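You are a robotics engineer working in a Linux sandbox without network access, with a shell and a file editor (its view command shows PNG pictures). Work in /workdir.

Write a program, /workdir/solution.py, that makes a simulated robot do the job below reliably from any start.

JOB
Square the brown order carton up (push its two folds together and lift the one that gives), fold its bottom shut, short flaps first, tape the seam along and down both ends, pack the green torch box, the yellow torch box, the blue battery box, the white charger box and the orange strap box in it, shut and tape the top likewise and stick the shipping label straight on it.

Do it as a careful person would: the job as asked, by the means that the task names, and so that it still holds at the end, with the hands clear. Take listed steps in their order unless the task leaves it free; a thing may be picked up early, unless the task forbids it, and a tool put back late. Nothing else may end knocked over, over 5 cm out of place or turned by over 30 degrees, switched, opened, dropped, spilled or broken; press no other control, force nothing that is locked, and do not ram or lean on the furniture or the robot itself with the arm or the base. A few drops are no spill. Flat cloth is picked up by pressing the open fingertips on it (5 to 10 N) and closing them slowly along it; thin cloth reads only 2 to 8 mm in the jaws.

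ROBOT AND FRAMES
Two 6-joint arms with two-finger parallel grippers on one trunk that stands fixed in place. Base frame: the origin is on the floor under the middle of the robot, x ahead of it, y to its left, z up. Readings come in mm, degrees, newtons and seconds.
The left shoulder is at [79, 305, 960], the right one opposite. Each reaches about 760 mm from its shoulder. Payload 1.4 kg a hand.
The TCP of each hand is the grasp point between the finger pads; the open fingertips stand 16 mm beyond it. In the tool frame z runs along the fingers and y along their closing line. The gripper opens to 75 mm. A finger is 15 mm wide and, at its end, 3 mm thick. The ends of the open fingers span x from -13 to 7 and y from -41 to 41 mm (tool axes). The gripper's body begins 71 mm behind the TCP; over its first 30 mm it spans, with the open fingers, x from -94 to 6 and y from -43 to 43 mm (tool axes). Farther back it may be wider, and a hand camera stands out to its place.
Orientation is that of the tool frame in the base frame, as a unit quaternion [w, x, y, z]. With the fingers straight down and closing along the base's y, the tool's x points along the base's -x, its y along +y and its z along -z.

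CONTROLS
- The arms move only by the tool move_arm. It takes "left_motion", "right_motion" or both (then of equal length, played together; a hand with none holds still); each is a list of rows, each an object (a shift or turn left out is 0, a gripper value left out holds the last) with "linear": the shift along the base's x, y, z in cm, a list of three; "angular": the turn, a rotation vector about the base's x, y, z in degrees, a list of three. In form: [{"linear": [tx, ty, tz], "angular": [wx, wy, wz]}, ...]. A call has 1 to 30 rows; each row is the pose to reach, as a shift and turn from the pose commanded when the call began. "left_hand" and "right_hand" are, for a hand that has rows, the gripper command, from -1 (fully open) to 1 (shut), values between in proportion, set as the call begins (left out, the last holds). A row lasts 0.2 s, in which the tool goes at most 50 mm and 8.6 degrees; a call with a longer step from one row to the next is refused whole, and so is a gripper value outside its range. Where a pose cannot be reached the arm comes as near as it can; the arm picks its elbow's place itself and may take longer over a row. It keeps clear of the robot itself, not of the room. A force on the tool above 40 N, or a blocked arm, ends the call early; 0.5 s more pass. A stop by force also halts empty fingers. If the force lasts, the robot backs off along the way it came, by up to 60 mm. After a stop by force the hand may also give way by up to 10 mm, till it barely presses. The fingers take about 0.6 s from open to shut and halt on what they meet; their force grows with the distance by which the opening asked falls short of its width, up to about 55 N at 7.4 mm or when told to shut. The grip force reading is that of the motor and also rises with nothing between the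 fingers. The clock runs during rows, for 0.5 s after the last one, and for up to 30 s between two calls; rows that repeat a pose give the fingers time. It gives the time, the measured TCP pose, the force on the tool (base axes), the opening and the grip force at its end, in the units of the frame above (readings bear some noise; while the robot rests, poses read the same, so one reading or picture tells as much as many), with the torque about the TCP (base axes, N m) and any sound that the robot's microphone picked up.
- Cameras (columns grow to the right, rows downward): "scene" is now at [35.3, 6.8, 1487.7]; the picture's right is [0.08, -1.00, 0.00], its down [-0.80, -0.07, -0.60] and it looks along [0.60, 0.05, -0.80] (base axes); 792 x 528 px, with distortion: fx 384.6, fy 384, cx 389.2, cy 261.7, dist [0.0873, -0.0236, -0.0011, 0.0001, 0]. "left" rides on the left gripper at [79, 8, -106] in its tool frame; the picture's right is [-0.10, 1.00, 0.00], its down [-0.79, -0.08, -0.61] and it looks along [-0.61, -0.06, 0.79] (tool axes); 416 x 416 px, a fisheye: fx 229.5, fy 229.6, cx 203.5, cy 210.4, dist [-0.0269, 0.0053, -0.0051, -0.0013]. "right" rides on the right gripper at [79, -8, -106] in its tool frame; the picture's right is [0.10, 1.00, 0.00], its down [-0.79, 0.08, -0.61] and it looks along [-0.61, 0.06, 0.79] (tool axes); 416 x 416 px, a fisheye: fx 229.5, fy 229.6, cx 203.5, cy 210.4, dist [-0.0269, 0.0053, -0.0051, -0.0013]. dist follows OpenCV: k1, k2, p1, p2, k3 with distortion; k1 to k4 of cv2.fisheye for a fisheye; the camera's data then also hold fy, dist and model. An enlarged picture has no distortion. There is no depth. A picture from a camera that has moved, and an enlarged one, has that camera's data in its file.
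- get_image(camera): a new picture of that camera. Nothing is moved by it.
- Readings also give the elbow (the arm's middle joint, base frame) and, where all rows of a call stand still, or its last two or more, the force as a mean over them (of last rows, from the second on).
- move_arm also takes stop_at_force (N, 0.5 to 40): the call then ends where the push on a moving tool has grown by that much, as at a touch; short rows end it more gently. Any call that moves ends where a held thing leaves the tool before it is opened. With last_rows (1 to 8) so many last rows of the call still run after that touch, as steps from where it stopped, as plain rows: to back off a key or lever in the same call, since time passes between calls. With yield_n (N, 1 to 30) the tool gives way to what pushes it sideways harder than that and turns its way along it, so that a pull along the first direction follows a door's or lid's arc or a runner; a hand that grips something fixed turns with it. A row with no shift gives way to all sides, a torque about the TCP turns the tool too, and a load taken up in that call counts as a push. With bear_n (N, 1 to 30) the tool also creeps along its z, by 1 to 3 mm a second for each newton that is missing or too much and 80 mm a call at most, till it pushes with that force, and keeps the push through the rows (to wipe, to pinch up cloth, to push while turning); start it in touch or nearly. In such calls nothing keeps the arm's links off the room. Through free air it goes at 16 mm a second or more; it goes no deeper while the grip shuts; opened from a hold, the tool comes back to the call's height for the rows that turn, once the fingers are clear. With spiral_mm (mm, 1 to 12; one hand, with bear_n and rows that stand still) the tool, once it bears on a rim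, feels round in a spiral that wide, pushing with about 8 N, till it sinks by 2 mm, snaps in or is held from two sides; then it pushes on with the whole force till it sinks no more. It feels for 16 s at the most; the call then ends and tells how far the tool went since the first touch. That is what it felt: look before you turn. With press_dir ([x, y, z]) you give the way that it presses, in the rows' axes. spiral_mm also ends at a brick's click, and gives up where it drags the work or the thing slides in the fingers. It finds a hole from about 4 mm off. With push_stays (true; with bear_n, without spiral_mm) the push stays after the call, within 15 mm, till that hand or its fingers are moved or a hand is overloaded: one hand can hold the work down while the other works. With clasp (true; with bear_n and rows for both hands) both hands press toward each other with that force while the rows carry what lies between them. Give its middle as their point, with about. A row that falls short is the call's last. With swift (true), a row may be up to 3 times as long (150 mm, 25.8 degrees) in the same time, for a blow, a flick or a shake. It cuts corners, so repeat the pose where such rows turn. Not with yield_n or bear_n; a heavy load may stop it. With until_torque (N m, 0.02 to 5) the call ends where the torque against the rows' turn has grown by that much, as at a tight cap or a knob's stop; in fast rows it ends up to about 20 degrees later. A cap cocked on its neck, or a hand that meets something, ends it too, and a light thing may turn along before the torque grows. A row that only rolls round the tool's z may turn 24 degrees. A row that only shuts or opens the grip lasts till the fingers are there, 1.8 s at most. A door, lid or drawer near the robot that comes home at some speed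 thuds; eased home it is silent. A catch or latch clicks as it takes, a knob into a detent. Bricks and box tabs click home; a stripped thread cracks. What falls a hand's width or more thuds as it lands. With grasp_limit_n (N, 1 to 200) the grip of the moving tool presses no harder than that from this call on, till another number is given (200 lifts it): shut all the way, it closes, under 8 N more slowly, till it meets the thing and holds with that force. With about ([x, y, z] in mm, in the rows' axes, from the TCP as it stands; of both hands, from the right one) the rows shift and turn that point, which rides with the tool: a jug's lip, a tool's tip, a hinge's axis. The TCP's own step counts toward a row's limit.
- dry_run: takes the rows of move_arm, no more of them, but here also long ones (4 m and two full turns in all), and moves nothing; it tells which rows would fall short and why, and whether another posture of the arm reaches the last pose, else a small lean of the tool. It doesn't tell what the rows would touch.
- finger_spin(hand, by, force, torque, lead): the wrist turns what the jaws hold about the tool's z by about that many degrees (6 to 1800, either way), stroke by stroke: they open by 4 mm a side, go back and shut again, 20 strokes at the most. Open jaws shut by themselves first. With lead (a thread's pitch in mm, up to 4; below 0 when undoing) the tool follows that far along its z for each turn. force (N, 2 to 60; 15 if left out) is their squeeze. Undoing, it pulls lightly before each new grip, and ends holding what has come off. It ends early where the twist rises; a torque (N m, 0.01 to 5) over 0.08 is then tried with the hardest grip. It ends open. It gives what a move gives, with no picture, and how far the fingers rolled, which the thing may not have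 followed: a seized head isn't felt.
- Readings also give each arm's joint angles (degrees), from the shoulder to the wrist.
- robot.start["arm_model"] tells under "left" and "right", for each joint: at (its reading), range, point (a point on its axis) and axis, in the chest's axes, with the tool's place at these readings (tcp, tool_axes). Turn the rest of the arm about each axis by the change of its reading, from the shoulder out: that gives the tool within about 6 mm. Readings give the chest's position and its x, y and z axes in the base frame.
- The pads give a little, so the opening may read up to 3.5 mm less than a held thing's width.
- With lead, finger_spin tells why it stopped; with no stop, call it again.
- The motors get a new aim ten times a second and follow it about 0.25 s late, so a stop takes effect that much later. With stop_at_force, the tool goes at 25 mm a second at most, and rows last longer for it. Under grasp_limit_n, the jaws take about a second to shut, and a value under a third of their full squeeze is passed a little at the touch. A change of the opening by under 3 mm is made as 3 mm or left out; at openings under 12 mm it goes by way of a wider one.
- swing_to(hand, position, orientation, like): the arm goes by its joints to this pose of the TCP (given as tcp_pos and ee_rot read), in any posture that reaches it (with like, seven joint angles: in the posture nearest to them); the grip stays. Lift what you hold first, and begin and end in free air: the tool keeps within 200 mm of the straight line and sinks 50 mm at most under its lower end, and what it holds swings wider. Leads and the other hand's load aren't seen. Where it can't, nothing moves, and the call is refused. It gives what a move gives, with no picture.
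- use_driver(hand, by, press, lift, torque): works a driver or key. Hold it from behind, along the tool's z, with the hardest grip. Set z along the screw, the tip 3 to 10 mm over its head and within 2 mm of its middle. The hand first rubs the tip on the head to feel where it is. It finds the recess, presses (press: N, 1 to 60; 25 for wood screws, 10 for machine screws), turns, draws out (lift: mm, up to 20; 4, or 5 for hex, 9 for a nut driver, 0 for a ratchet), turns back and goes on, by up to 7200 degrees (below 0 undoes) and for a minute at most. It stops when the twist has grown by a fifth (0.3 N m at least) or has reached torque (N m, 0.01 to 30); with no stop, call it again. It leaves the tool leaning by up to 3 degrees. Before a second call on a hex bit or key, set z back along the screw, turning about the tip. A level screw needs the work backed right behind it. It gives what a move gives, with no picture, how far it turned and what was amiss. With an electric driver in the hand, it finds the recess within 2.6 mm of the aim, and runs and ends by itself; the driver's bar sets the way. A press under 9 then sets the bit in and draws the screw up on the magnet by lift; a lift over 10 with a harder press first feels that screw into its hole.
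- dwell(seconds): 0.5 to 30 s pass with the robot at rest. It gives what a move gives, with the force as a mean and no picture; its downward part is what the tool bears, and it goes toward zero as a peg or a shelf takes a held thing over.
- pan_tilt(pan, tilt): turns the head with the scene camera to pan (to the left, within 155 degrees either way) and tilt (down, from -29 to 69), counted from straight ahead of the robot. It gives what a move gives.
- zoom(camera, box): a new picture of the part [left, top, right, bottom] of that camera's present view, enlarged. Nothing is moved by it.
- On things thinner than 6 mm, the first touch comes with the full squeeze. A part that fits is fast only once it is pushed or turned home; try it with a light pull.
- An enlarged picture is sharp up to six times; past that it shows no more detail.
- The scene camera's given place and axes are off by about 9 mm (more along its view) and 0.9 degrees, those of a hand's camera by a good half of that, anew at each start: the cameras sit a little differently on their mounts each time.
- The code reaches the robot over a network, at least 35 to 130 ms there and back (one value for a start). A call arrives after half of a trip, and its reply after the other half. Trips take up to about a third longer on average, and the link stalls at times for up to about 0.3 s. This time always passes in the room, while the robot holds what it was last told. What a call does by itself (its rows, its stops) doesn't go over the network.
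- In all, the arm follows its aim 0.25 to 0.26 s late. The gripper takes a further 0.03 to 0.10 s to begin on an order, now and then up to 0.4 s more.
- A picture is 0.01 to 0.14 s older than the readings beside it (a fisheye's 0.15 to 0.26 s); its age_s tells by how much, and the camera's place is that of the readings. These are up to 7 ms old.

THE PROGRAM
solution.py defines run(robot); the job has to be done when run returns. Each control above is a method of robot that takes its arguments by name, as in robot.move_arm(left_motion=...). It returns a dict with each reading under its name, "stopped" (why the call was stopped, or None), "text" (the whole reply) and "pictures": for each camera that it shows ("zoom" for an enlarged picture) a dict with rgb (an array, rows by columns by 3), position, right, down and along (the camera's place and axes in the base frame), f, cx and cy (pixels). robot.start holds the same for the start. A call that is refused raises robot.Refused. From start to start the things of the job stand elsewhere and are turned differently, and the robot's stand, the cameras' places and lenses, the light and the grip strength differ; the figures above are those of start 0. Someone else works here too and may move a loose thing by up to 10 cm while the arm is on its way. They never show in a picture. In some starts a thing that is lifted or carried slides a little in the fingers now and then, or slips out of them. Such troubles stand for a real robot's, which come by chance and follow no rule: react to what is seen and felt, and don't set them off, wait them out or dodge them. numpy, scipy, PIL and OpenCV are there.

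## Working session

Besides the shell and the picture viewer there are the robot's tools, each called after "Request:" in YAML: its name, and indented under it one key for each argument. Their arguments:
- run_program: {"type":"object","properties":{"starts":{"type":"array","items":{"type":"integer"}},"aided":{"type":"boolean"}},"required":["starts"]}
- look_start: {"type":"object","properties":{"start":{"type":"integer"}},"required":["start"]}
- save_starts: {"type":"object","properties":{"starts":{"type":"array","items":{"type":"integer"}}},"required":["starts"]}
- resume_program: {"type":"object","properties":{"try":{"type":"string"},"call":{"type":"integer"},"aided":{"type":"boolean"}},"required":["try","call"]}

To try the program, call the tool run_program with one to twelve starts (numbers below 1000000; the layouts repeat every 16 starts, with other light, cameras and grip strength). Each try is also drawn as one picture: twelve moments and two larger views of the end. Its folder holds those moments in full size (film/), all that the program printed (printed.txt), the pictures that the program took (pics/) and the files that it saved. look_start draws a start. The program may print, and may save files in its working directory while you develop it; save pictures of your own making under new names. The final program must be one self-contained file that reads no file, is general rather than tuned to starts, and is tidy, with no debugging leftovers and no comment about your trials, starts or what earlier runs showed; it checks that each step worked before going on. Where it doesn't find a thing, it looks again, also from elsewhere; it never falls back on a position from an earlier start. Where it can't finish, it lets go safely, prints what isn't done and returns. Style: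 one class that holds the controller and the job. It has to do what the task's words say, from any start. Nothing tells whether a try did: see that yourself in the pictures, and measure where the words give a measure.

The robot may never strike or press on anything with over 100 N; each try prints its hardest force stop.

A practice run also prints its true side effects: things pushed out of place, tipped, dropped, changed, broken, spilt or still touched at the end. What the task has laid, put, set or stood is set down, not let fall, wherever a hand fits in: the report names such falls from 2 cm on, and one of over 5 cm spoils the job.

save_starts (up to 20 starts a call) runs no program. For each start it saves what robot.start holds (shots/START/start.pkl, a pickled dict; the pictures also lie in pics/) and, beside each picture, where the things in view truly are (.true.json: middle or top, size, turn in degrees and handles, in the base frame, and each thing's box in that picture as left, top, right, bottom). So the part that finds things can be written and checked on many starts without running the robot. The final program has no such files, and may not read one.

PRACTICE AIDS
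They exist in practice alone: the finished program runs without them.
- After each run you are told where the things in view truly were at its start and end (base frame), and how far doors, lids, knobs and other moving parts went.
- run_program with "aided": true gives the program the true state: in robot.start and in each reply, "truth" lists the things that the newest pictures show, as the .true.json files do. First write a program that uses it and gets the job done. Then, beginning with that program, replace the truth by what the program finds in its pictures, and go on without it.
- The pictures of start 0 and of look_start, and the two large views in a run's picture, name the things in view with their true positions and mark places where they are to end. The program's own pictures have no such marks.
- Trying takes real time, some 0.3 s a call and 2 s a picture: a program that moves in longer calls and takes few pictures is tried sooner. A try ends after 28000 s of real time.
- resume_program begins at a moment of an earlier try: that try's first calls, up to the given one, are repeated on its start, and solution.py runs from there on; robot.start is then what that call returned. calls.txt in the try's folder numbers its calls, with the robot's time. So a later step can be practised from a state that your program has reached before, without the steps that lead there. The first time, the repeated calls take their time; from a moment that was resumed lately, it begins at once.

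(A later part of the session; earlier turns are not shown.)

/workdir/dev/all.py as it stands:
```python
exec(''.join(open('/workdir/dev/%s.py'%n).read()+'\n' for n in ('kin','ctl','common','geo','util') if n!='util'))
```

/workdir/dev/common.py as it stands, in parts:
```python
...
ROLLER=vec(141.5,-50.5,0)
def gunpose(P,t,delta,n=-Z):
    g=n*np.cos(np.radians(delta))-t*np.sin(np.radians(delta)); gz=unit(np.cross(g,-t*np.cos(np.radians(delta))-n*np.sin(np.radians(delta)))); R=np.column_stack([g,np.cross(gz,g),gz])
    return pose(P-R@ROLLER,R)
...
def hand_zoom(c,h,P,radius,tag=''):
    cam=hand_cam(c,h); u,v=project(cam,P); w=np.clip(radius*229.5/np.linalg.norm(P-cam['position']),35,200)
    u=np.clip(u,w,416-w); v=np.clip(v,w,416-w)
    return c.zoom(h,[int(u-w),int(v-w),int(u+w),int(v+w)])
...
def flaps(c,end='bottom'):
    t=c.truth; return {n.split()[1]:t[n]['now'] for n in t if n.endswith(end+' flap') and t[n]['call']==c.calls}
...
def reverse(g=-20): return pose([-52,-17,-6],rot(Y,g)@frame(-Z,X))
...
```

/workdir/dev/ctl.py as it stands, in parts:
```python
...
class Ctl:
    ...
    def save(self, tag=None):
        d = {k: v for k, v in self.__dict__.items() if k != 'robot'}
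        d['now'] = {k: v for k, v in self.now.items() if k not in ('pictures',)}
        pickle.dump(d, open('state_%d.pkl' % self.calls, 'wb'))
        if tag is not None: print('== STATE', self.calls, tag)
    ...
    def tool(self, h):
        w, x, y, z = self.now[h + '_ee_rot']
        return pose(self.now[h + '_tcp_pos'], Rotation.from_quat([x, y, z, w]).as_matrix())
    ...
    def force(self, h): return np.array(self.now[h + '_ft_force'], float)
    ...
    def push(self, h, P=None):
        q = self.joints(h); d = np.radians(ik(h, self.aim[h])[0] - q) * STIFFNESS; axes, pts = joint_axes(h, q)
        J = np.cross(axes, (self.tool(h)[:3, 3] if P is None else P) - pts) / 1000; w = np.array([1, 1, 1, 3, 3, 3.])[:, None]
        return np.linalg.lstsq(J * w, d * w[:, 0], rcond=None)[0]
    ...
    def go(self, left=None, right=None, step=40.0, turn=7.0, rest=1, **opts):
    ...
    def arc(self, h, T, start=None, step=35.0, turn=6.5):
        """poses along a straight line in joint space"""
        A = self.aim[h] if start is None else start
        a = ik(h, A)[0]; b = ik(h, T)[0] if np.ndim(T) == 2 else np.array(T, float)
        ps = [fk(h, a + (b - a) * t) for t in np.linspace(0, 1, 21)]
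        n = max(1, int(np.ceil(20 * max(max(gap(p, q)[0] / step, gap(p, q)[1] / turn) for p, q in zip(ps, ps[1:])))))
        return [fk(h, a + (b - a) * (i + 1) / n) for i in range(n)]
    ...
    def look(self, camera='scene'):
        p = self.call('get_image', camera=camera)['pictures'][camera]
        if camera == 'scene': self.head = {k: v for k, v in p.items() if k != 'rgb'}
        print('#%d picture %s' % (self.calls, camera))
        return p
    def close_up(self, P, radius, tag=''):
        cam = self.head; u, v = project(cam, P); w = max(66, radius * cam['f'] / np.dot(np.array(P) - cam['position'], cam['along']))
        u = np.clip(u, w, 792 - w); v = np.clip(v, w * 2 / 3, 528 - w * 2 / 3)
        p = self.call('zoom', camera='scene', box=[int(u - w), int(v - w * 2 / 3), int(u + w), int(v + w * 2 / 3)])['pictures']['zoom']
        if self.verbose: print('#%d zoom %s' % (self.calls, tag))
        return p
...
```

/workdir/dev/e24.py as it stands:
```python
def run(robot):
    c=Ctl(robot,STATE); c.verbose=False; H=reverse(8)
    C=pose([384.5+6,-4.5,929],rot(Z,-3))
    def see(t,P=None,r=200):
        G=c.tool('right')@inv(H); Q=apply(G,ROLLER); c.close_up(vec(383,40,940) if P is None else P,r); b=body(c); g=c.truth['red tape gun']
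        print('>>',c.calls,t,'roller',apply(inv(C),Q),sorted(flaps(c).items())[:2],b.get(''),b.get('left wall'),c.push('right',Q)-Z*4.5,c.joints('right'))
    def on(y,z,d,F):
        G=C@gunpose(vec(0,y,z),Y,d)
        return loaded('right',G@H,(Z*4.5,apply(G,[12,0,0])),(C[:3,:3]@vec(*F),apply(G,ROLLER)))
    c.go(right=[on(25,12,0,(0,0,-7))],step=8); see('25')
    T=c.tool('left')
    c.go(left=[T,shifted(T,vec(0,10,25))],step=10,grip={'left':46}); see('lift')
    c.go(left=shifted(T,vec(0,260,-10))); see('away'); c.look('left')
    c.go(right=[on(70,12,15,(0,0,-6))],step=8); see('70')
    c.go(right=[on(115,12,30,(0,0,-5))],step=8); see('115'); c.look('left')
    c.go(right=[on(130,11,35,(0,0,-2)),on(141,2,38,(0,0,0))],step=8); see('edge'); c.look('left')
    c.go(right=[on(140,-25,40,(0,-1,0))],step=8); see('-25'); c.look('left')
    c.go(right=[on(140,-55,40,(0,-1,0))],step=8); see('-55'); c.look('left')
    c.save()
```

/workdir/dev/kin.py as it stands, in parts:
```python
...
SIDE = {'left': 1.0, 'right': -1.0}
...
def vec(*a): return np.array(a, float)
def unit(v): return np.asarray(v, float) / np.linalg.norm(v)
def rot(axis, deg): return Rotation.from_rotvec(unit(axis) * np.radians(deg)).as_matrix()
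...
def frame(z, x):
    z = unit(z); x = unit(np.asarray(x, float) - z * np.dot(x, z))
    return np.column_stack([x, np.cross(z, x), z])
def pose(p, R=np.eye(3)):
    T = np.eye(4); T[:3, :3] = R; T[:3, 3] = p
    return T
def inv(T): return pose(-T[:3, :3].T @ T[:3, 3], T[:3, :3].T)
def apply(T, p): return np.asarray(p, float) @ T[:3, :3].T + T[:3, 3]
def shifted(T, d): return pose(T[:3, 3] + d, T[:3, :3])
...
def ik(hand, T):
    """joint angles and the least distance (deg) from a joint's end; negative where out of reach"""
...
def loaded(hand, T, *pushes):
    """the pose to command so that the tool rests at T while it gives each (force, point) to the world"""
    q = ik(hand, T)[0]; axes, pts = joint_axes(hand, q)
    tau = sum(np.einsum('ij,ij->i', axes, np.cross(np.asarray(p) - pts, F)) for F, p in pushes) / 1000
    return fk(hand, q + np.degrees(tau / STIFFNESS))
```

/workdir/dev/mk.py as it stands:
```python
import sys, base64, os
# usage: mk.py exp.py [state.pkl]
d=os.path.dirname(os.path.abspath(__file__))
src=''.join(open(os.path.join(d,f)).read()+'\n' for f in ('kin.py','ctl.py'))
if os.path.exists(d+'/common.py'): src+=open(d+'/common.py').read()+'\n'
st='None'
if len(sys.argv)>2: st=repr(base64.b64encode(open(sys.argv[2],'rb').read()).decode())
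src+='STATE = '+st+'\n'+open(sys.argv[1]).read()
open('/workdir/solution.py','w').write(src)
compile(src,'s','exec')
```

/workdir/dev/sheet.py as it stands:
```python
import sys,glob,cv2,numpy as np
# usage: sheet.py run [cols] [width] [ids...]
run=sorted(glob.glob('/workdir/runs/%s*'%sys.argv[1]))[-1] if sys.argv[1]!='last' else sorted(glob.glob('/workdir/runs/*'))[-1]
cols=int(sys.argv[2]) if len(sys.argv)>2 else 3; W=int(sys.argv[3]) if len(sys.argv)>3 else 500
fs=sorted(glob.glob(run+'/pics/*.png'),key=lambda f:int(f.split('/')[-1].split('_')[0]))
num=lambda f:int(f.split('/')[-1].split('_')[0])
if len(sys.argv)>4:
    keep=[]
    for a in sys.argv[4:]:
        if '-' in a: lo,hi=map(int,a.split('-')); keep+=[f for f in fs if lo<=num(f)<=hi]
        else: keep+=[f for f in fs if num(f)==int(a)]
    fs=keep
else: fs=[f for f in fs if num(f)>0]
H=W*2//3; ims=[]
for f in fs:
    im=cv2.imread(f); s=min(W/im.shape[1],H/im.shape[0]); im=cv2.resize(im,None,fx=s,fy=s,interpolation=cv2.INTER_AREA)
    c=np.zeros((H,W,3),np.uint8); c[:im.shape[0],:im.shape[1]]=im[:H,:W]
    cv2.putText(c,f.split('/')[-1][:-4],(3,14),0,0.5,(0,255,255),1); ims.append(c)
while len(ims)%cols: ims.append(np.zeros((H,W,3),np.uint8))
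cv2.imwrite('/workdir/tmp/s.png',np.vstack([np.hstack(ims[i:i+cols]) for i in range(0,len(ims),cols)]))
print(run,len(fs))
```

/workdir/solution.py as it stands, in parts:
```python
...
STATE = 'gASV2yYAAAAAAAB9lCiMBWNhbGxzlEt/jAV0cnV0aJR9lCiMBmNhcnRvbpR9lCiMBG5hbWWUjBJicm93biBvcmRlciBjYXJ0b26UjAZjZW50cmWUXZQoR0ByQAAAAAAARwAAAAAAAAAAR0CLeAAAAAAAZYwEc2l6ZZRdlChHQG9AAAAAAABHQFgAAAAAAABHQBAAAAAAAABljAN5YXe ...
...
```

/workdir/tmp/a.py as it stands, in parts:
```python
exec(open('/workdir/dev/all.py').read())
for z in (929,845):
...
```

Request:
resume_program:
  try: "056_start9"
  call: 127
  aided: true

```text
start 9: the program crashed; ended at 212 s after 5 calls; force stops 0; side effects: od gun is still touched; picture: runs/057_start9/film.png
truly, at the start (base frame, mm): brown order carton middle [399.0, 126.0, 742.0], turned -87.0 degrees; green torch box middle [551.0, 375.0, 776.0], turned -128.0 degrees; brown order carton inside top [357.0, 124.0, 833.0], turned -87.0 degrees; yellow torch box middle [480.0, 431.0, 776.0], turned -128.0 degrees; blue battery box middle [450.0, 521.0, 759.0], turned -128.0 degrees; white charger box middle [385.0, 440.0, 765.0], turned -128.0 degrees; orange strap box middle [363.0, 524.0, 760.0], turned -128.0 degrees; shipping label middle [488.0, -412.0, 823.0], turned -83.0 degrees; brown order carton back bottom flap middle [314.0, -58.0, 752.0], turned to 0.0 degrees (shut 90.0, open 0.0); brown order carton front bottom flap middle [305.0, 122.0, 742.0], turned to 0.0 degrees (shut 90.0, open 0.0); brown order carton back wall middle [407.0, -54.0, 752.0], turned to 178.0 degrees (shut 90.0, open 0.0); brown order carton left bottom flap middle [308.0, 157.0, 749.0], turned to 0.0 degrees (shut 90.0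, open 0.0); order board middle [457.0, 449.0, 744.0], turned -128.0 degrees; brown order carton left wall middle [397.0, 161.0, 749.0], turned to 2.0 degrees (shut 90.0, open 0.0); brown order carton back top flap middle [501.0, -49.0, 752.0], turned to 0.0 degrees (shut 90.0, open 0.0); brown order carton left top flap middle [487.0, 165.0, 749.0], turned to 0.0 degrees (shut 90.0, open 0.0)
truly, at the end (base frame, mm): brown order carton middle [292.0, 0.0, 879.0], turned -93.0 degrees; green torch box middle [551.0, 375.0, 776.0], turned -128.0 degrees; brown order carton inside top [384.0, -5.0, 921.0], turned -93.0 degrees; yellow torch box middle [480.0, 431.0, 776.0], turned -128.0 degrees; blue battery box middle [450.0, 521.0, 759.0], turned -128.0 degrees; white charger box middle [385.0, 440.0, 765.0], turned -128.0 degrees; orange strap box middle [363.0, 524.0, 760.0], turned -128.0 degrees; shipping label middle [488.0, -412.0, 823.0], turned -83.0 degrees; red tape gun middle [388.0, -38.0, 1083.0], turned -89.0 degrees; brown order carton left wall middle [391.0, 125.0, 878.0], turned to 91.8 degrees (shut 90.0, open 0.0); brown order carton back bottom flap middle [430.0, -1.0, 926.0], turned to 90.2 degrees (shut 90.0, open 0.0); brown order carton front bottom flap middle [338.0, -2.0, 927.0], turned to 90.3 degrees (shut 90.0, open 0.0); brown order carton left bottom flap middle [390.0, 79.0, 923.0], turned to 90.0 degrees (shut 90.0, open 0.0); brown order carton left top flap middle [391.0, 125.0, 788.0], turned to -0.0 degrees (shut 90.0, open 0.0); order board middle [457.0, 449.0, 744.0], turned -128.0 degrees; brown order carton back wall middle [476.0, -4.0, 878.0], turned to 88.2 degrees (shut 90.0, open 0.0)
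truly, parts that move: brown order carton back bottom flap turns from 90 (shut) to 0 (open) degrees: 0 at the start, 0 to 90.3 on the way, 90.2 at the end; brown order carton front bottom flap turns from 90 (shut) to 0 (open) degrees: 0 at the start, 0 to 90.3 on the way, 90.3 at the end; brown order carton back wall turns from 90 (shut) to 0 (open) degrees: 178 at the start, 88 to 178 on the way, 88.2 at the end; brown order carton left bottom flap turns from 90 (shut) to 0 (open) degrees: 0 at the start, 0 to 90 on the way, 90 at the end; brown order carton left wall turns from 90 (shut) to 0 (open) degrees: 2 at the start, 2 to 92 on the way, 91.8 at the end; brown order carton back top flap turns from 90 (shut) to 0 (open) degrees: 0 at the start, 0 to 0 on the way, 0 at the end; brown order carton left top flap turns from 90 (shut) to 0 (open) degrees: 0 at the start, 0 to 0 on the way, -0 at the end; brown order carton right bottom flap turns from 90 (shut) to 0 (open) degrees: 90 at the start, 90 to 90 on the way, 90 at the end
>> 129 25 roller [ 0.8 12.2  9.4] [('back', 90.3), ('front', 90.3)] ([292.0, 0.0, 879.0], None) ([391.0, 125.0, 878.0], 91.8) [-0.8  0.7 -7.8] [ 60.5   2.5 123.1 -53.5 152.8 -18.1]
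>> 131 lift roller [ 1.1 12.5  9.4] [('back', 90.3), ('front', 90.3)] ([292.0, 0.0, 879.0], None) ([391.0, 125.0, 878.0], 91.8) [-0.6  0.7 -8. ] [ 60.6   2.6 122.9 -53.6 152.9 -18.3]
   margin left -4.044220597747582
   ! ['left hand out of reach, approached as far as the arm can: row 7 (row 7: joint 6 at its end (1 is at the shoulder); short by 22.0 mm and 0.0 degrees)']
stopped at call 132
```

```bash
cd /workdir; python3 dev/sheet.py last 5 400
```

```text
/workdir/runs/057_start9 3
```

View /workdir/tmp/s.png

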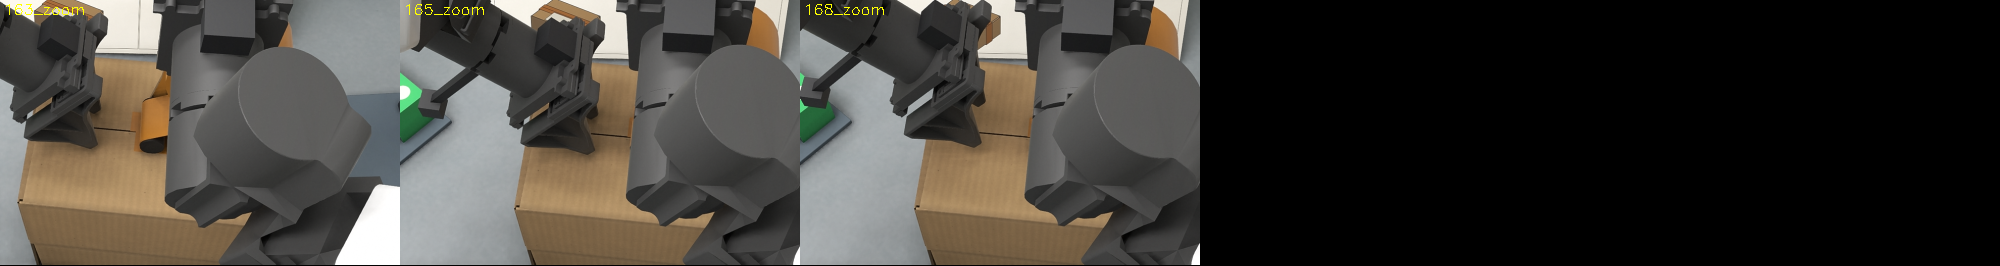

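```bash
cd /workdir; python3 - <<'E'
s=open('dev/e24.py').read()
s=s.replace("c.go(left=shifted(T,vec(0,260,-10)))","V=pose([300,440,960],frame([0.1,-0.25,-1],[-0.4,0.9,0])); c.go(left=shifted(T,vec(0,100,40))); c.go(left=c.arc('left',V))")
s=s.replace("c.look('left')","hand_zoom(c,'left',vec(385,125,920),170)")
open('dev/e24.py','w').write(s)
exec(open('/workdir/dev/all.py').read())
print(ik('left',pose([300,440,960],frame([0.1,-0.25,-1],[-0.4,0.9,0]))))
E
python3 dev/mk.py dev/e24.py runs/056_start9/state_127.pkl
```

```text
(array([-30.4,   2.4, 105.4,  74.5,  75.1, -96.6]), np.float64(13.515746093334599))
```

Request:
resume_program:
  try: "056_start9"
  call: 127
  aided: true

```text
start 9: the program ran to its end; ended at 226 s after 22 calls; force stops 0; side effects: od gun is still touched; picture: runs/058_start9/film.png
truly, at the start (base frame, mm): brown order carton middle [399.0, 126.0, 742.0], turned -87.0 degrees; green torch box middle [551.0, 375.0, 776.0], turned -128.0 degrees; brown order carton inside top [357.0, 124.0, 833.0], turned -87.0 degrees; yellow torch box middle [480.0, 431.0, 776.0], turned -128.0 degrees; blue battery box middle [450.0, 521.0, 759.0], turned -128.0 degrees; white charger box middle [385.0, 440.0, 765.0], turned -128.0 degrees; orange strap box middle [363.0, 524.0, 760.0], turned -128.0 degrees; shipping label middle [488.0, -412.0, 823.0], turned -83.0 degrees; brown order carton back bottom flap middle [314.0, -58.0, 752.0], turned to 0.0 degrees (shut 90.0, open 0.0); brown order carton front bottom flap middle [305.0, 122.0, 742.0], turned to 0.0 degrees (shut 90.0, open 0.0); brown order carton back wall middle [407.0, -54.0, 752.0], turned to 178.0 degrees (shut 90.0, open 0.0); brown order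 carton left bottom flap middle [308.0, 157.0, 749.0], turned to 0.0 degrees (shut 90.0, open 0.0); order board middle [457.0, 449.0, 744.0], turned -128.0 degrees; brown order carton left wall middle [397.0, 161.0, 749.0], turned to 2.0 degrees (shut 90.0, open 0.0); brown order carton back top flap middle [501.0, -49.0, 752.0], turned to 0.0 degrees (shut 90.0, open 0.0); brown order carton left top flap middle [487.0, 165.0, 749.0], turned to 0.0 degrees (shut 90.0, open 0.0)
truly, at the end (base frame, mm): brown order carton middle [291.0, -3.0, 879.0], turned -94.0 degrees; green torch box middle [551.0, 375.0, 776.0], turned -128.0 degrees; brown order carton inside top [382.0, -10.0, 921.0], turned -94.0 degrees; yellow torch box middle [480.0, 431.0, 776.0], turned -128.0 degrees; blue battery box middle [450.0, 521.0, 759.0], turned -128.0 degrees; orange strap box middle [363.0, 524.0, 760.0], turned -128.0 degrees; shipping label middle [488.0, -412.0, 823.0], turned -83.0 degrees; red tape gun middle [401.0, 185.0, 1040.0], turned -90.0 degrees; brown order carton left bottom flap middle [390.0, 74.0, 923.0], turned to 90.0 degrees (shut 90.0, open 0.0); brown order carton left wall middle [392.0, 119.0, 879.0], turned to 91.8 degrees (shut 90.0, open 0.0); order board middle [457.0, 449.0, 744.0], turned -128.0 degrees; brown order carton back bottom flap middle [429.0, -8.0, 927.0], turned to 90.2 degrees (shut 90.0, open 0.0); brown order carton front bottom flap middle [336.0, -7.0, 927.0], turned to 90.2 degrees (shut 90.0, open 0.0); brown order carton left top flap middle [392.0, 119.0, 789.0], turned to -0.0 degrees (shut 90.0, open 0.0); brown order carton back wall middle [474.0, -11.0, 879.0], turned to 88.2 degrees (shut 90.0, open 0.0); brown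 order carton right bottom flap middle [375.0, -88.0, 923.0], turned to 90.0 degrees (shut 90.0, open 0.0)
truly, parts that move: brown order carton back bottom flap turns from 90 (shut) to 0 (open) degrees: 0 at the start, 0 to 90.3 on the way, 90.2 at the end; brown order carton front bottom flap turns from 90 (shut) to 0 (open) degrees: 0 at the start, 0 to 90.3 on the way, 90.2 at the end; brown order carton back wall turns from 90 (shut) to 0 (open) degrees: 178 at the start, 88.2 to 178 on the way, 88.2 at the end; brown order carton left bottom flap turns from 90 (shut) to 0 (open) degrees: 0 at the start, 0 to 90 on the way, 90 at the end; brown order carton left wall turns from 90 (shut) to 0 (open) degrees: 2 at the start, 2 to 91.8 on the way, 91.8 at the end; brown order carton back top flap turns from 90 (shut) to 0 (open) degrees: 0 at the start, 0 to 0 on the way, 0 at the end; brown order carton left top flap turns from 90 (shut) to 0 (open) degrees: 0 at the start, 0 to 0 on the way, -0 at the end; brown order carton front top flap turns from 90 (shut) to 0 (open) degrees: 5.2 at the start, 5.1 to 5.2 on the way, 5.2 at the end
>> 129 25 roller [ 0.4 13.4  9.4] [('back', 90.3), ('front', 90.3)] ([292.0, 0.0, 879.0], None) ([391.0, 125.0, 878.0], 91.8) [-0.9  0.6 -7.7] [ 60.5   2.6 122.9 -53.3 152.7 -18. ]
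>> 131 lift roller [ 0.4 13.7  9.6] [('back', 90.3), ('front', 90.3)] ([292.0, 0.0, 879.0], None) ([391.0, 125.0, 878.0], 91.8) [-0.9  0.6 -7.7] [ 60.5   2.6 122.9 -53.3 152.7 -18. ]
>> 134 away roller [ 0.4 13.5  9.5] [('back', 90.2), ('front', 90.3)] ([292.0, 0.0, 879.0], None) ([391.0, 125.0, 878.0], 91.8) [-0.9  0.6 -7.7] [ 60.5   2.6 122.9 -53.3 152.7 -18. ]
#135 zoom left
   ! ['heard: rip, rip']
>> 137 70 roller [ 1.8 61.4 10.6] [('back', 90.2), ('front', 90.2)] ([292.0, 0.0, 879.0], None) ([391.0, 125.0, 878.0], 91.8) [-0.9  0.6 -6. ] [ 66.5  22.5  98.8 -51.5 156.4 -35.3]
   ! ['heard: rip, rip']
>> 139 115 roller [  1.8 111.2  12.5] [('back', 90.2), ('front', 90.2)] ([292.0, 0.0, 879.0], None) ([391.0, 125.0, 878.0], 91.8) [-0.4  0.8 -5. ] [ 70.4  44.8  66.3 -41.9 158.6 -50. ]
#140 zoom left
>> 142 edge roller [  3.1 141.    8.5] [('back', 90.2), ('front', 90.2)] ([288.0, 0.0, 879.0], None) ([386.0, 125.0, 879.0], 91.8) [-0.4  0.5 -1. ] [ 71.9  62.4  37.1 -29.2 158.6 -55.9]
#143 zoom left
>> 145 -25 roller [  2.5 137.8 -15.5] [('back', 90.2), ('front', 90.2)] ([290.0, -3.0, 879.0], None) ([391.0, 119.0, 879.0], 91.8) [-0.3 -0.2 -1.6] [ 72.   64.3  39.7 -33.4 158.8 -57.9]
#146 zoom left
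   ! ['heard: snap']
>> 148 -55 roller [  5.  137.2 -27.4] [('back', 90.2), ('front', 90.2)] ([291.0, -3.0, 879.0], None) ([392.0, 119.0, 879.0], 91.8) [ 0.1 -0.4 -4.8] [ 72.1  64.4  43.5 -39.1 158.2 -59.9]
#149 zoom left
```

```bash
cd /workdir; python3 dev/sheet.py last 5 400
```

```text
/workdir/runs/058_start9 14
```

View /workdir/tmp/s.png

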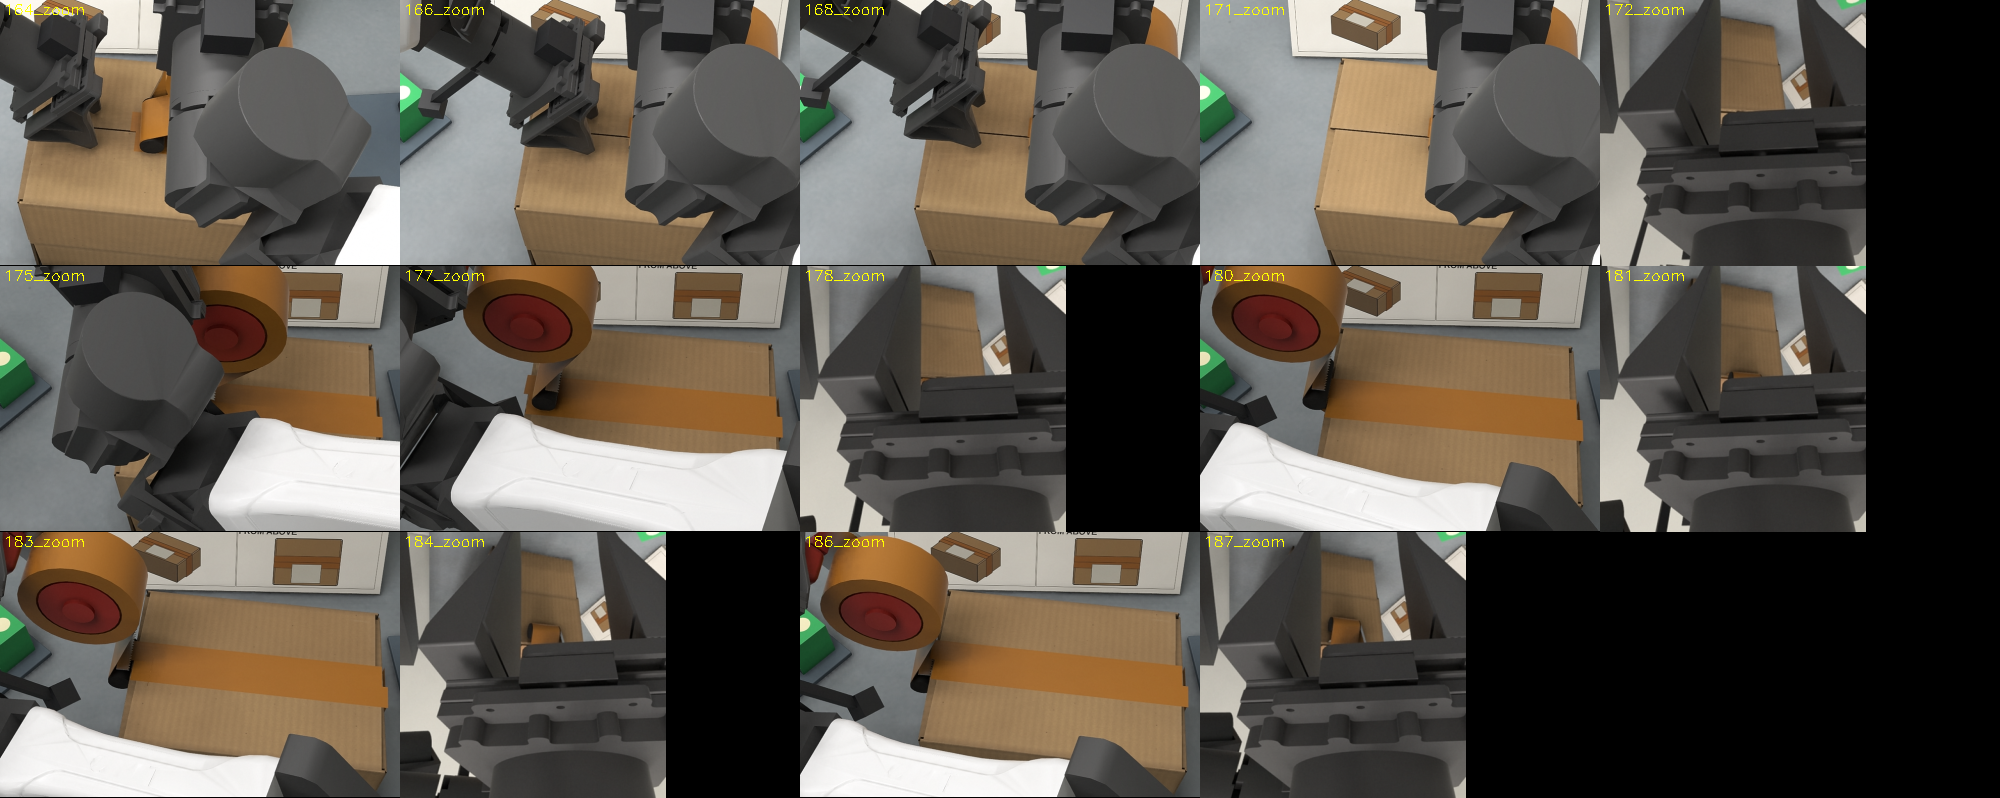

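```bash
cd /workdir; cat >> dev/common.py <<'E'
def viewing(h,P,eye,dist=None,pitch=-22):
    """tool pose whose hand camera sits at eye and sees P above the fingers"""
    best=None
    for roll in range(-180,180,10):
        d=unit(np.asarray(P,float)-eye); a=rot(Y,-pitch)@unit([-0.61,-0.06*SIDE[h],0.79])
        R=rot(d,roll)@frame(d,[0.3,0.2,1])@frame(a,X).T; T=pose(eye-R@vec(79,8*SIDE[h],-106),R); m=min(ik(h,T)[1],25)+R[2,0]*10
        if best is None or m>best[0]: best=(m,T)
    return best[1]
E
cat > dev/e25.py <<'E'
def run(robot):
    c=Ctl(robot,STATE); c.verbose=False; H=reverse(8)
    C=pose([384.5+6,-4.5,929],rot(Z,-3))
    def on(y,z,d,F):
        G=C@gunpose(vec(0,y,z),Y,d)
        return loaded('right',G@H,(Z*4.5,apply(G,[12,0,0])),(C[:3,:3]@vec(*F),apply(G,ROLLER)))
    c.go(right=[on(150,-20,38,(0,0,0)),on(170,20,25,(0,0,0)),on(150,70,15,(0,0,0)),on(-100,70,0,(0,0,0)),on(-250,70,-10,(0,0,0))],step=25); c.close_up(vec(383,0,930),200)
    P=vec(390,120,900); V=viewing('left',P,vec(330,360,990)); print(ik('left',V))
    c.go(left=c.arc('left',V)); c.look('left'); hand_zoom(c,'left',P,110); print(flaps(c))
    c.save()
E
python3 dev/mk.py dev/e25.py runs/058_start9/state_149.pkl; python3 - <<'E'
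exec(open('/workdir/dev/all.py').read())
P=vec(390,120,900); V=viewing('left',P,vec(330,360,990)); print(V,ik('left',V))
E
```

```text
[[  0.3   0.9   0.4 337.9]
 [  0.6   0.1  -0.8 227.9]
 [ -0.7   0.5  -0.5 985.9]
 [  0.    0.    0.    1. ]] (array([ -7.6, -23. , 134.6,  40.2,  36.2, -91.8]), np.float64(26.224271462151435))
```

Request:
resume_program:
  try: "058_start9"
  call: 149
  aided: true

```text
start 9: the program ran to its end; ended at 236 s after 5 calls; force stops 0; side effects: od gun is still touched; picture: runs/059_start9/film.png
truly, at the start (base frame, mm): brown order carton middle [399.0, 126.0, 742.0], turned -87.0 degrees; green torch box middle [551.0, 375.0, 776.0], turned -128.0 degrees; brown order carton inside top [357.0, 124.0, 833.0], turned -87.0 degrees; yellow torch box middle [480.0, 431.0, 776.0], turned -128.0 degrees; blue battery box middle [450.0, 521.0, 759.0], turned -128.0 degrees; white charger box middle [385.0, 440.0, 765.0], turned -128.0 degrees; orange strap box middle [363.0, 524.0, 760.0], turned -128.0 degrees; shipping label middle [488.0, -412.0, 823.0], turned -83.0 degrees; brown order carton back bottom flap middle [314.0, -58.0, 752.0], turned to 0.0 degrees (shut 90.0, open 0.0); brown order carton front bottom flap middle [305.0, 122.0, 742.0], turned to 0.0 degrees (shut 90.0, open 0.0); brown order carton back wall middle [407.0, -54.0, 752.0], turned to 178.0 degrees (shut 90.0, open 0.0); brown order carton left bottom flap middle [308.0, 157.0, 749.0], turned to 0.0 degrees (shut 90.0, open 0.0); order board middle [457.0, 449.0, 744.0], turned -128.0 degrees; brown order carton left wall middle [397.0, 161.0, 749.0], turned to 2.0 degrees (shut 90.0, open 0.0); brown order carton back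 top flap middle [501.0, -49.0, 752.0], turned to 0.0 degrees (shut 90.0, open 0.0); brown order carton left top flap middle [487.0, 165.0, 749.0], turned to 0.0 degrees (shut 90.0, open 0.0)
truly, at the end (base frame, mm): brown order carton middle [291.0, -3.0, 879.0], turned -94.0 degrees; green torch box middle [551.0, 375.0, 776.0], turned -128.0 degrees; brown order carton inside top [382.0, -10.0, 921.0], turned -94.0 degrees; yellow torch box middle [480.0, 431.0, 776.0], turned -128.0 degrees; white charger box middle [385.0, 440.0, 765.0], turned -128.0 degrees; orange strap box middle [363.0, 524.0, 760.0], turned -128.0 degrees; shipping label middle [488.0, -412.0, 823.0], turned -83.0 degrees; red tape gun middle [370.0, -331.0, 1137.0], turned 84.0 degrees; brown order carton left wall middle [392.0, 119.0, 879.0], turned to 91.8 degrees (shut 90.0, open 0.0); brown order carton left bottom flap middle [390.0, 73.0, 923.0], turned to 90.0 degrees (shut 90.0, open 0.0); brown order carton left top flap middle [392.0, 119.0, 789.0], turned to -0.0 degrees (shut 90.0, open 0.0); brown order carton front bottom flap middle [336.0, -7.0, 927.0], turned to 90.2 degrees (shut 90.0, open 0.0); brown order carton back bottom flap middle [429.0, -8.0, 927.0], turned to 90.2 degrees (shut 90.0, open 0.0); brown order carton back wall middle [474.0, -11.0, 879.0], turned to 88.2 degrees (shut 90.0, open 0.0); brown order carton front top flap middle [291.0, -4.0, 785.0], turned to 0.9 degrees (shut 90.0, open 0.0); brown order carton right bottom flap middle [375.0, -88.0, 923.0], turned to 90.0 degrees (shut 90.0, open 0.0)
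truly, parts that move: brown order carton back bottom flap turns from 90 (shut) to 0 (open) degrees: 0 at the start, 0 to 90.3 on the way, 90.2 at the end; brown order carton front bottom flap turns from 90 (shut) to 0 (open) degrees: 0 at the start, 0 to 90.3 on the way, 90.2 at the end; brown order carton back wall turns from 90 (shut) to 0 (open) degrees: 178 at the start, 88.2 to 178 on the way, 88.2 at the end; brown order carton left bottom flap turns from 90 (shut) to 0 (open) degrees: 0 at the start, 0 to 90 on the way, 90 at the end; brown order carton left wall turns from 90 (shut) to 0 (open) degrees: 2 at the start, 2 to 91.8 on the way, 91.8 at the end; brown order carton back top flap turns from 90 (shut) to 0 (open) degrees: 0 at the start, 0 to 0 on the way, 0 at the end; brown order carton left top flap turns from 90 (shut) to 0 (open) degrees: 0 at the start, 0 to 0 on the way, -0 at the end; brown order carton front top flap turns from 90 (shut) to 0 (open) degrees: 5.2 at the start, 0.9 to 5.2 on the way, 0.9 at the end
(array([ -7.6, -23. , 134.6,  40.2,  36.2, -91.8]), np.float64(26.224271462151435))
#153 picture left
#154 zoom left
{'back': 90.2, 'front': 90.2, 'left': 90.0}
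```

```bash
cd /workdir; python3 dev/sheet.py last 2 800
```

```text
/workdir/runs/059_start9 4
```

View /workdir/tmp/s.png

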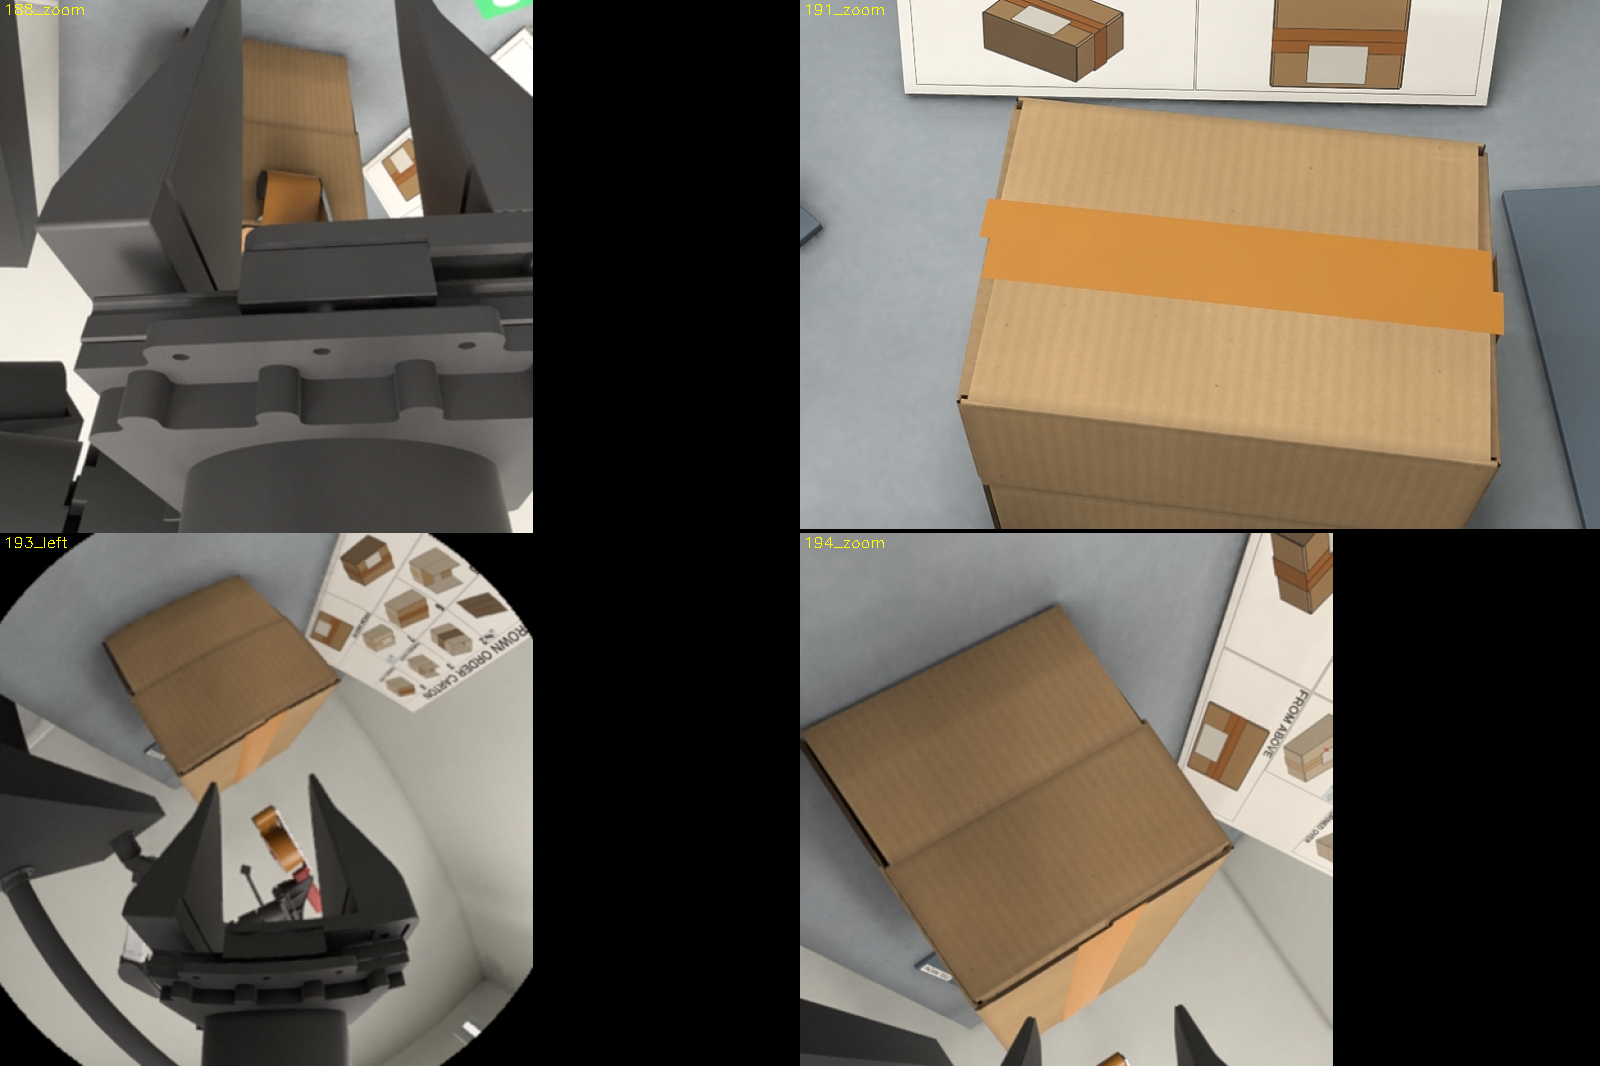

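```bash
cd /workdir
cat > dev/e26.py <<'E'
def run(robot):
    c=Ctl(robot,STATE); c.verbose=False; H=reverse(8)
    C=pose([384.5+6,-4.5,929],rot(Z,-3))
    def on(y,z,d,F=(0,0,0)):
        G=C@gunpose(vec(0,y,z),Y,d)
        return loaded('right',G@H,(Z*4.5,apply(G,[12,0,0])),(C[:3,:3]@vec(*F),apply(G,ROLLER)))
    def tell(t):
        Q=apply(c.tool('right')@inv(H),ROLLER); print('>>',c.calls,t,apply(inv(C),Q),c.push('right',Q)-Z*4.5,c.force('right'))
    for y in (-160,-150,-140,-133): c.go(right=on(y,-40,-10),step=8); tell(y)
    for F in (0.5,1,1.5,2,2.5,3,3.5,4,5): c.go(right=on(-133,-40,-10,(0,F,0)),step=8,rest=3); tell(F)
E
python3 dev/mk.py dev/e26.py runs/056_start9/state_113.pkl
```

```text
(no output)
```

Request:
resume_program:
  try: "056_start9"
  call: 113
  aided: true

```text
start 9: the program ran to its end; ended at 207 s after 13 calls; force stops 0; side effects: od gun is still touched; od carton back bottom is still touched; od carton front bottom is still touched; picture: runs/060_start9/film.png
truly, at the start (base frame, mm): brown order carton middle [399.0, 126.0, 742.0], turned -87.0 degrees; green torch box middle [551.0, 375.0, 776.0], turned -128.0 degrees; brown order carton inside top [357.0, 124.0, 833.0], turned -87.0 degrees; yellow torch box middle [480.0, 431.0, 776.0], turned -128.0 degrees; blue battery box middle [450.0, 521.0, 759.0], turned -128.0 degrees; white charger box middle [385.0, 440.0, 765.0], turned -128.0 degrees; orange strap box middle [363.0, 524.0, 760.0], turned -128.0 degrees; shipping label middle [488.0, -412.0, 823.0], turned -83.0 degrees; brown order carton back bottom flap middle [314.0, -58.0, 752.0], turned to 0.0 degrees (shut 90.0, open 0.0); brown order carton front bottom flap middle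 [305.0, 122.0, 742.0], turned to 0.0 degrees (shut 90.0, open 0.0); brown order carton back wall middle [407.0, -54.0, 752.0], turned to 178.0 degrees (shut 90.0, open 0.0); brown order carton left bottom flap middle [308.0, 157.0, 749.0], turned to 0.0 degrees (shut 90.0, open 0.0); order board middle [457.0, 449.0, 744.0], turned -128.0 degrees; brown order carton left wall middle [397.0, 161.0, 749.0], turned to 2.0 degrees (shut 90.0, open 0.0); brown order carton back top flap middle [501.0, -49.0, 752.0], turned to 0.0 degrees (shut 90.0, open 0.0); brown order carton left top flap middle [487.0, 165.0, 749.0], turned to 0.0 degrees (shut 90.0, open 0.0)
truly, at the end (base frame, mm): brown order carton middle [292.0, 0.0, 879.0], turned -93.0 degrees; green torch box middle [551.0, 375.0, 776.0], turned -128.0 degrees; brown order carton inside top [384.0, -5.0, 921.0], turned -93.0 degrees; yellow torch box middle [480.0, 431.0, 776.0], turned -128.0 degrees; blue battery box middle [450.0, 521.0, 759.0], turned -128.0 degrees; white charger box middle [385.0, 440.0, 765.0], turned -128.0 degrees; orange strap box middle [363.0, 524.0, 760.0], turned -128.0 degrees; shipping label middle [488.0, -412.0, 823.0], turned -83.0 degrees; brown order carton left bottom flap middle [390.0, 79.0, 923.0], turned to 90.0 degrees (shut 90.0, open 0.0); red tape gun middle [377.0, -215.0, 1023.0], turned 85.0 degrees; brown order carton back bottom flap middle [430.0, -1.0, 926.0], turned to 90.3 degrees (shut 90.0, open 0.0); brown order carton left wall middle [391.0, 125.0, 878.0], turned to 92.0 degrees (shut 90.0, open 0.0); brown order carton front bottom flap middle [338.0, -3.0, 926.0], turned to 90.3 degrees (shut 90.0, open 0.0); brown order carton back wall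 middle [476.0, -4.0, 878.0], turned to 88.0 degrees (shut 90.0, open 0.0); brown order carton right bottom flap middle [378.0, -83.0, 923.0], turned to 90.0 degrees (shut 90.0, open 0.0); brown order carton left top flap middle [391.0, 125.0, 788.0], turned to -0.0 degrees (shut 90.0, open 0.0)
truly, parts that move: brown order carton back bottom flap turns from 90 (shut) to 0 (open) degrees: 0 at the start, 0 to 90.3 on the way, 90.3 at the end; brown order carton front bottom flap turns from 90 (shut) to 0 (open) degrees: 0 at the start, 0 to 90.3 on the way, 90.3 at the end; brown order carton back wall turns from 90 (shut) to 0 (open) degrees: 178 at the start, 88 to 178 on the way, 88 at the end; brown order carton left bottom flap turns from 90 (shut) to 0 (open) degrees: 0 at the start, 0 to 90 on the way, 90 at the end; brown order carton left wall turns from 90 (shut) to 0 (open) degrees: 2 at the start, 2 to 92 on the way, 92 at the end; brown order carton back top flap turns from 90 (shut) to 0 (open) degrees: 0 at the start, 0 to 0 on the way, 0 at the end; brown order carton left top flap turns from 90 (shut) to 0 (open) degrees: 0 at the start, 0 to 0 on the way, -0 at the end; brown order carton right bottom flap turns from 90 (shut) to 0 (open) degrees: 90 at the start, 90 to 90 on the way, 90 at the end
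>> 114 -160 [   3.4 -159.4  -35.7] [-3.3 -1.3  1.2] [-0.1 -0.1 -4.8]
>> 115 -150 [   4.  -150.   -37.5] [-6.3 -2.   3.2] [-2.  -1.1 -4.2]
>> 116 -140 [   3.  -139.8  -35.8] [-1.5 -0.8 -0.1] [-0.7 -0.6 -4.3]
>> 117 -133 [   2.6 -136.7  -39. ] [-3.9 -1.   1.5] [-1.  -0.8 -4.7]
>> 118 0.5 [   2.6 -136.   -38.4] [-2.7 -0.2  0.8] [-1.1 -1.2 -5.2]
>> 119 1 [   2.4 -135.7  -38.2] [-2.4  0.3  0.6] [ 0.1 -0.9 -5. ]
>> 120 1.5 [   2.7 -135.3  -36.9] [-2.1  0.9  0.3] [-0.6 -2.2 -4.1]
>> 121 2 [   3.5 -135.5  -37.2] [-3.7  1.   1.4] [-0.6 -2.4 -5.2]
>> 122 2.5 [   3.1 -135.1  -36.9] [-3.   1.6  0.9] [-0.4 -2.4 -4.3]
   ! ['heard: rip']
>> 123 3 [   3.5 -134.5  -36.6] [-3.6  1.9  1.3] [-0.2 -2.8 -3.9]
>> 124 3.5 [   3.6 -134.3  -36.4] [-3.2  2.5  1. ] [ 0.5 -3.4 -4.8]
>> 125 4 [   3.7 -134.   -36.4] [-3.  3.  1.] [-1.3 -4.5 -3.7]
>> 126 5 [   4.  -133.4  -36.1] [-2.8  3.9  0.9] [-1.6 -5.7 -4.6]
```

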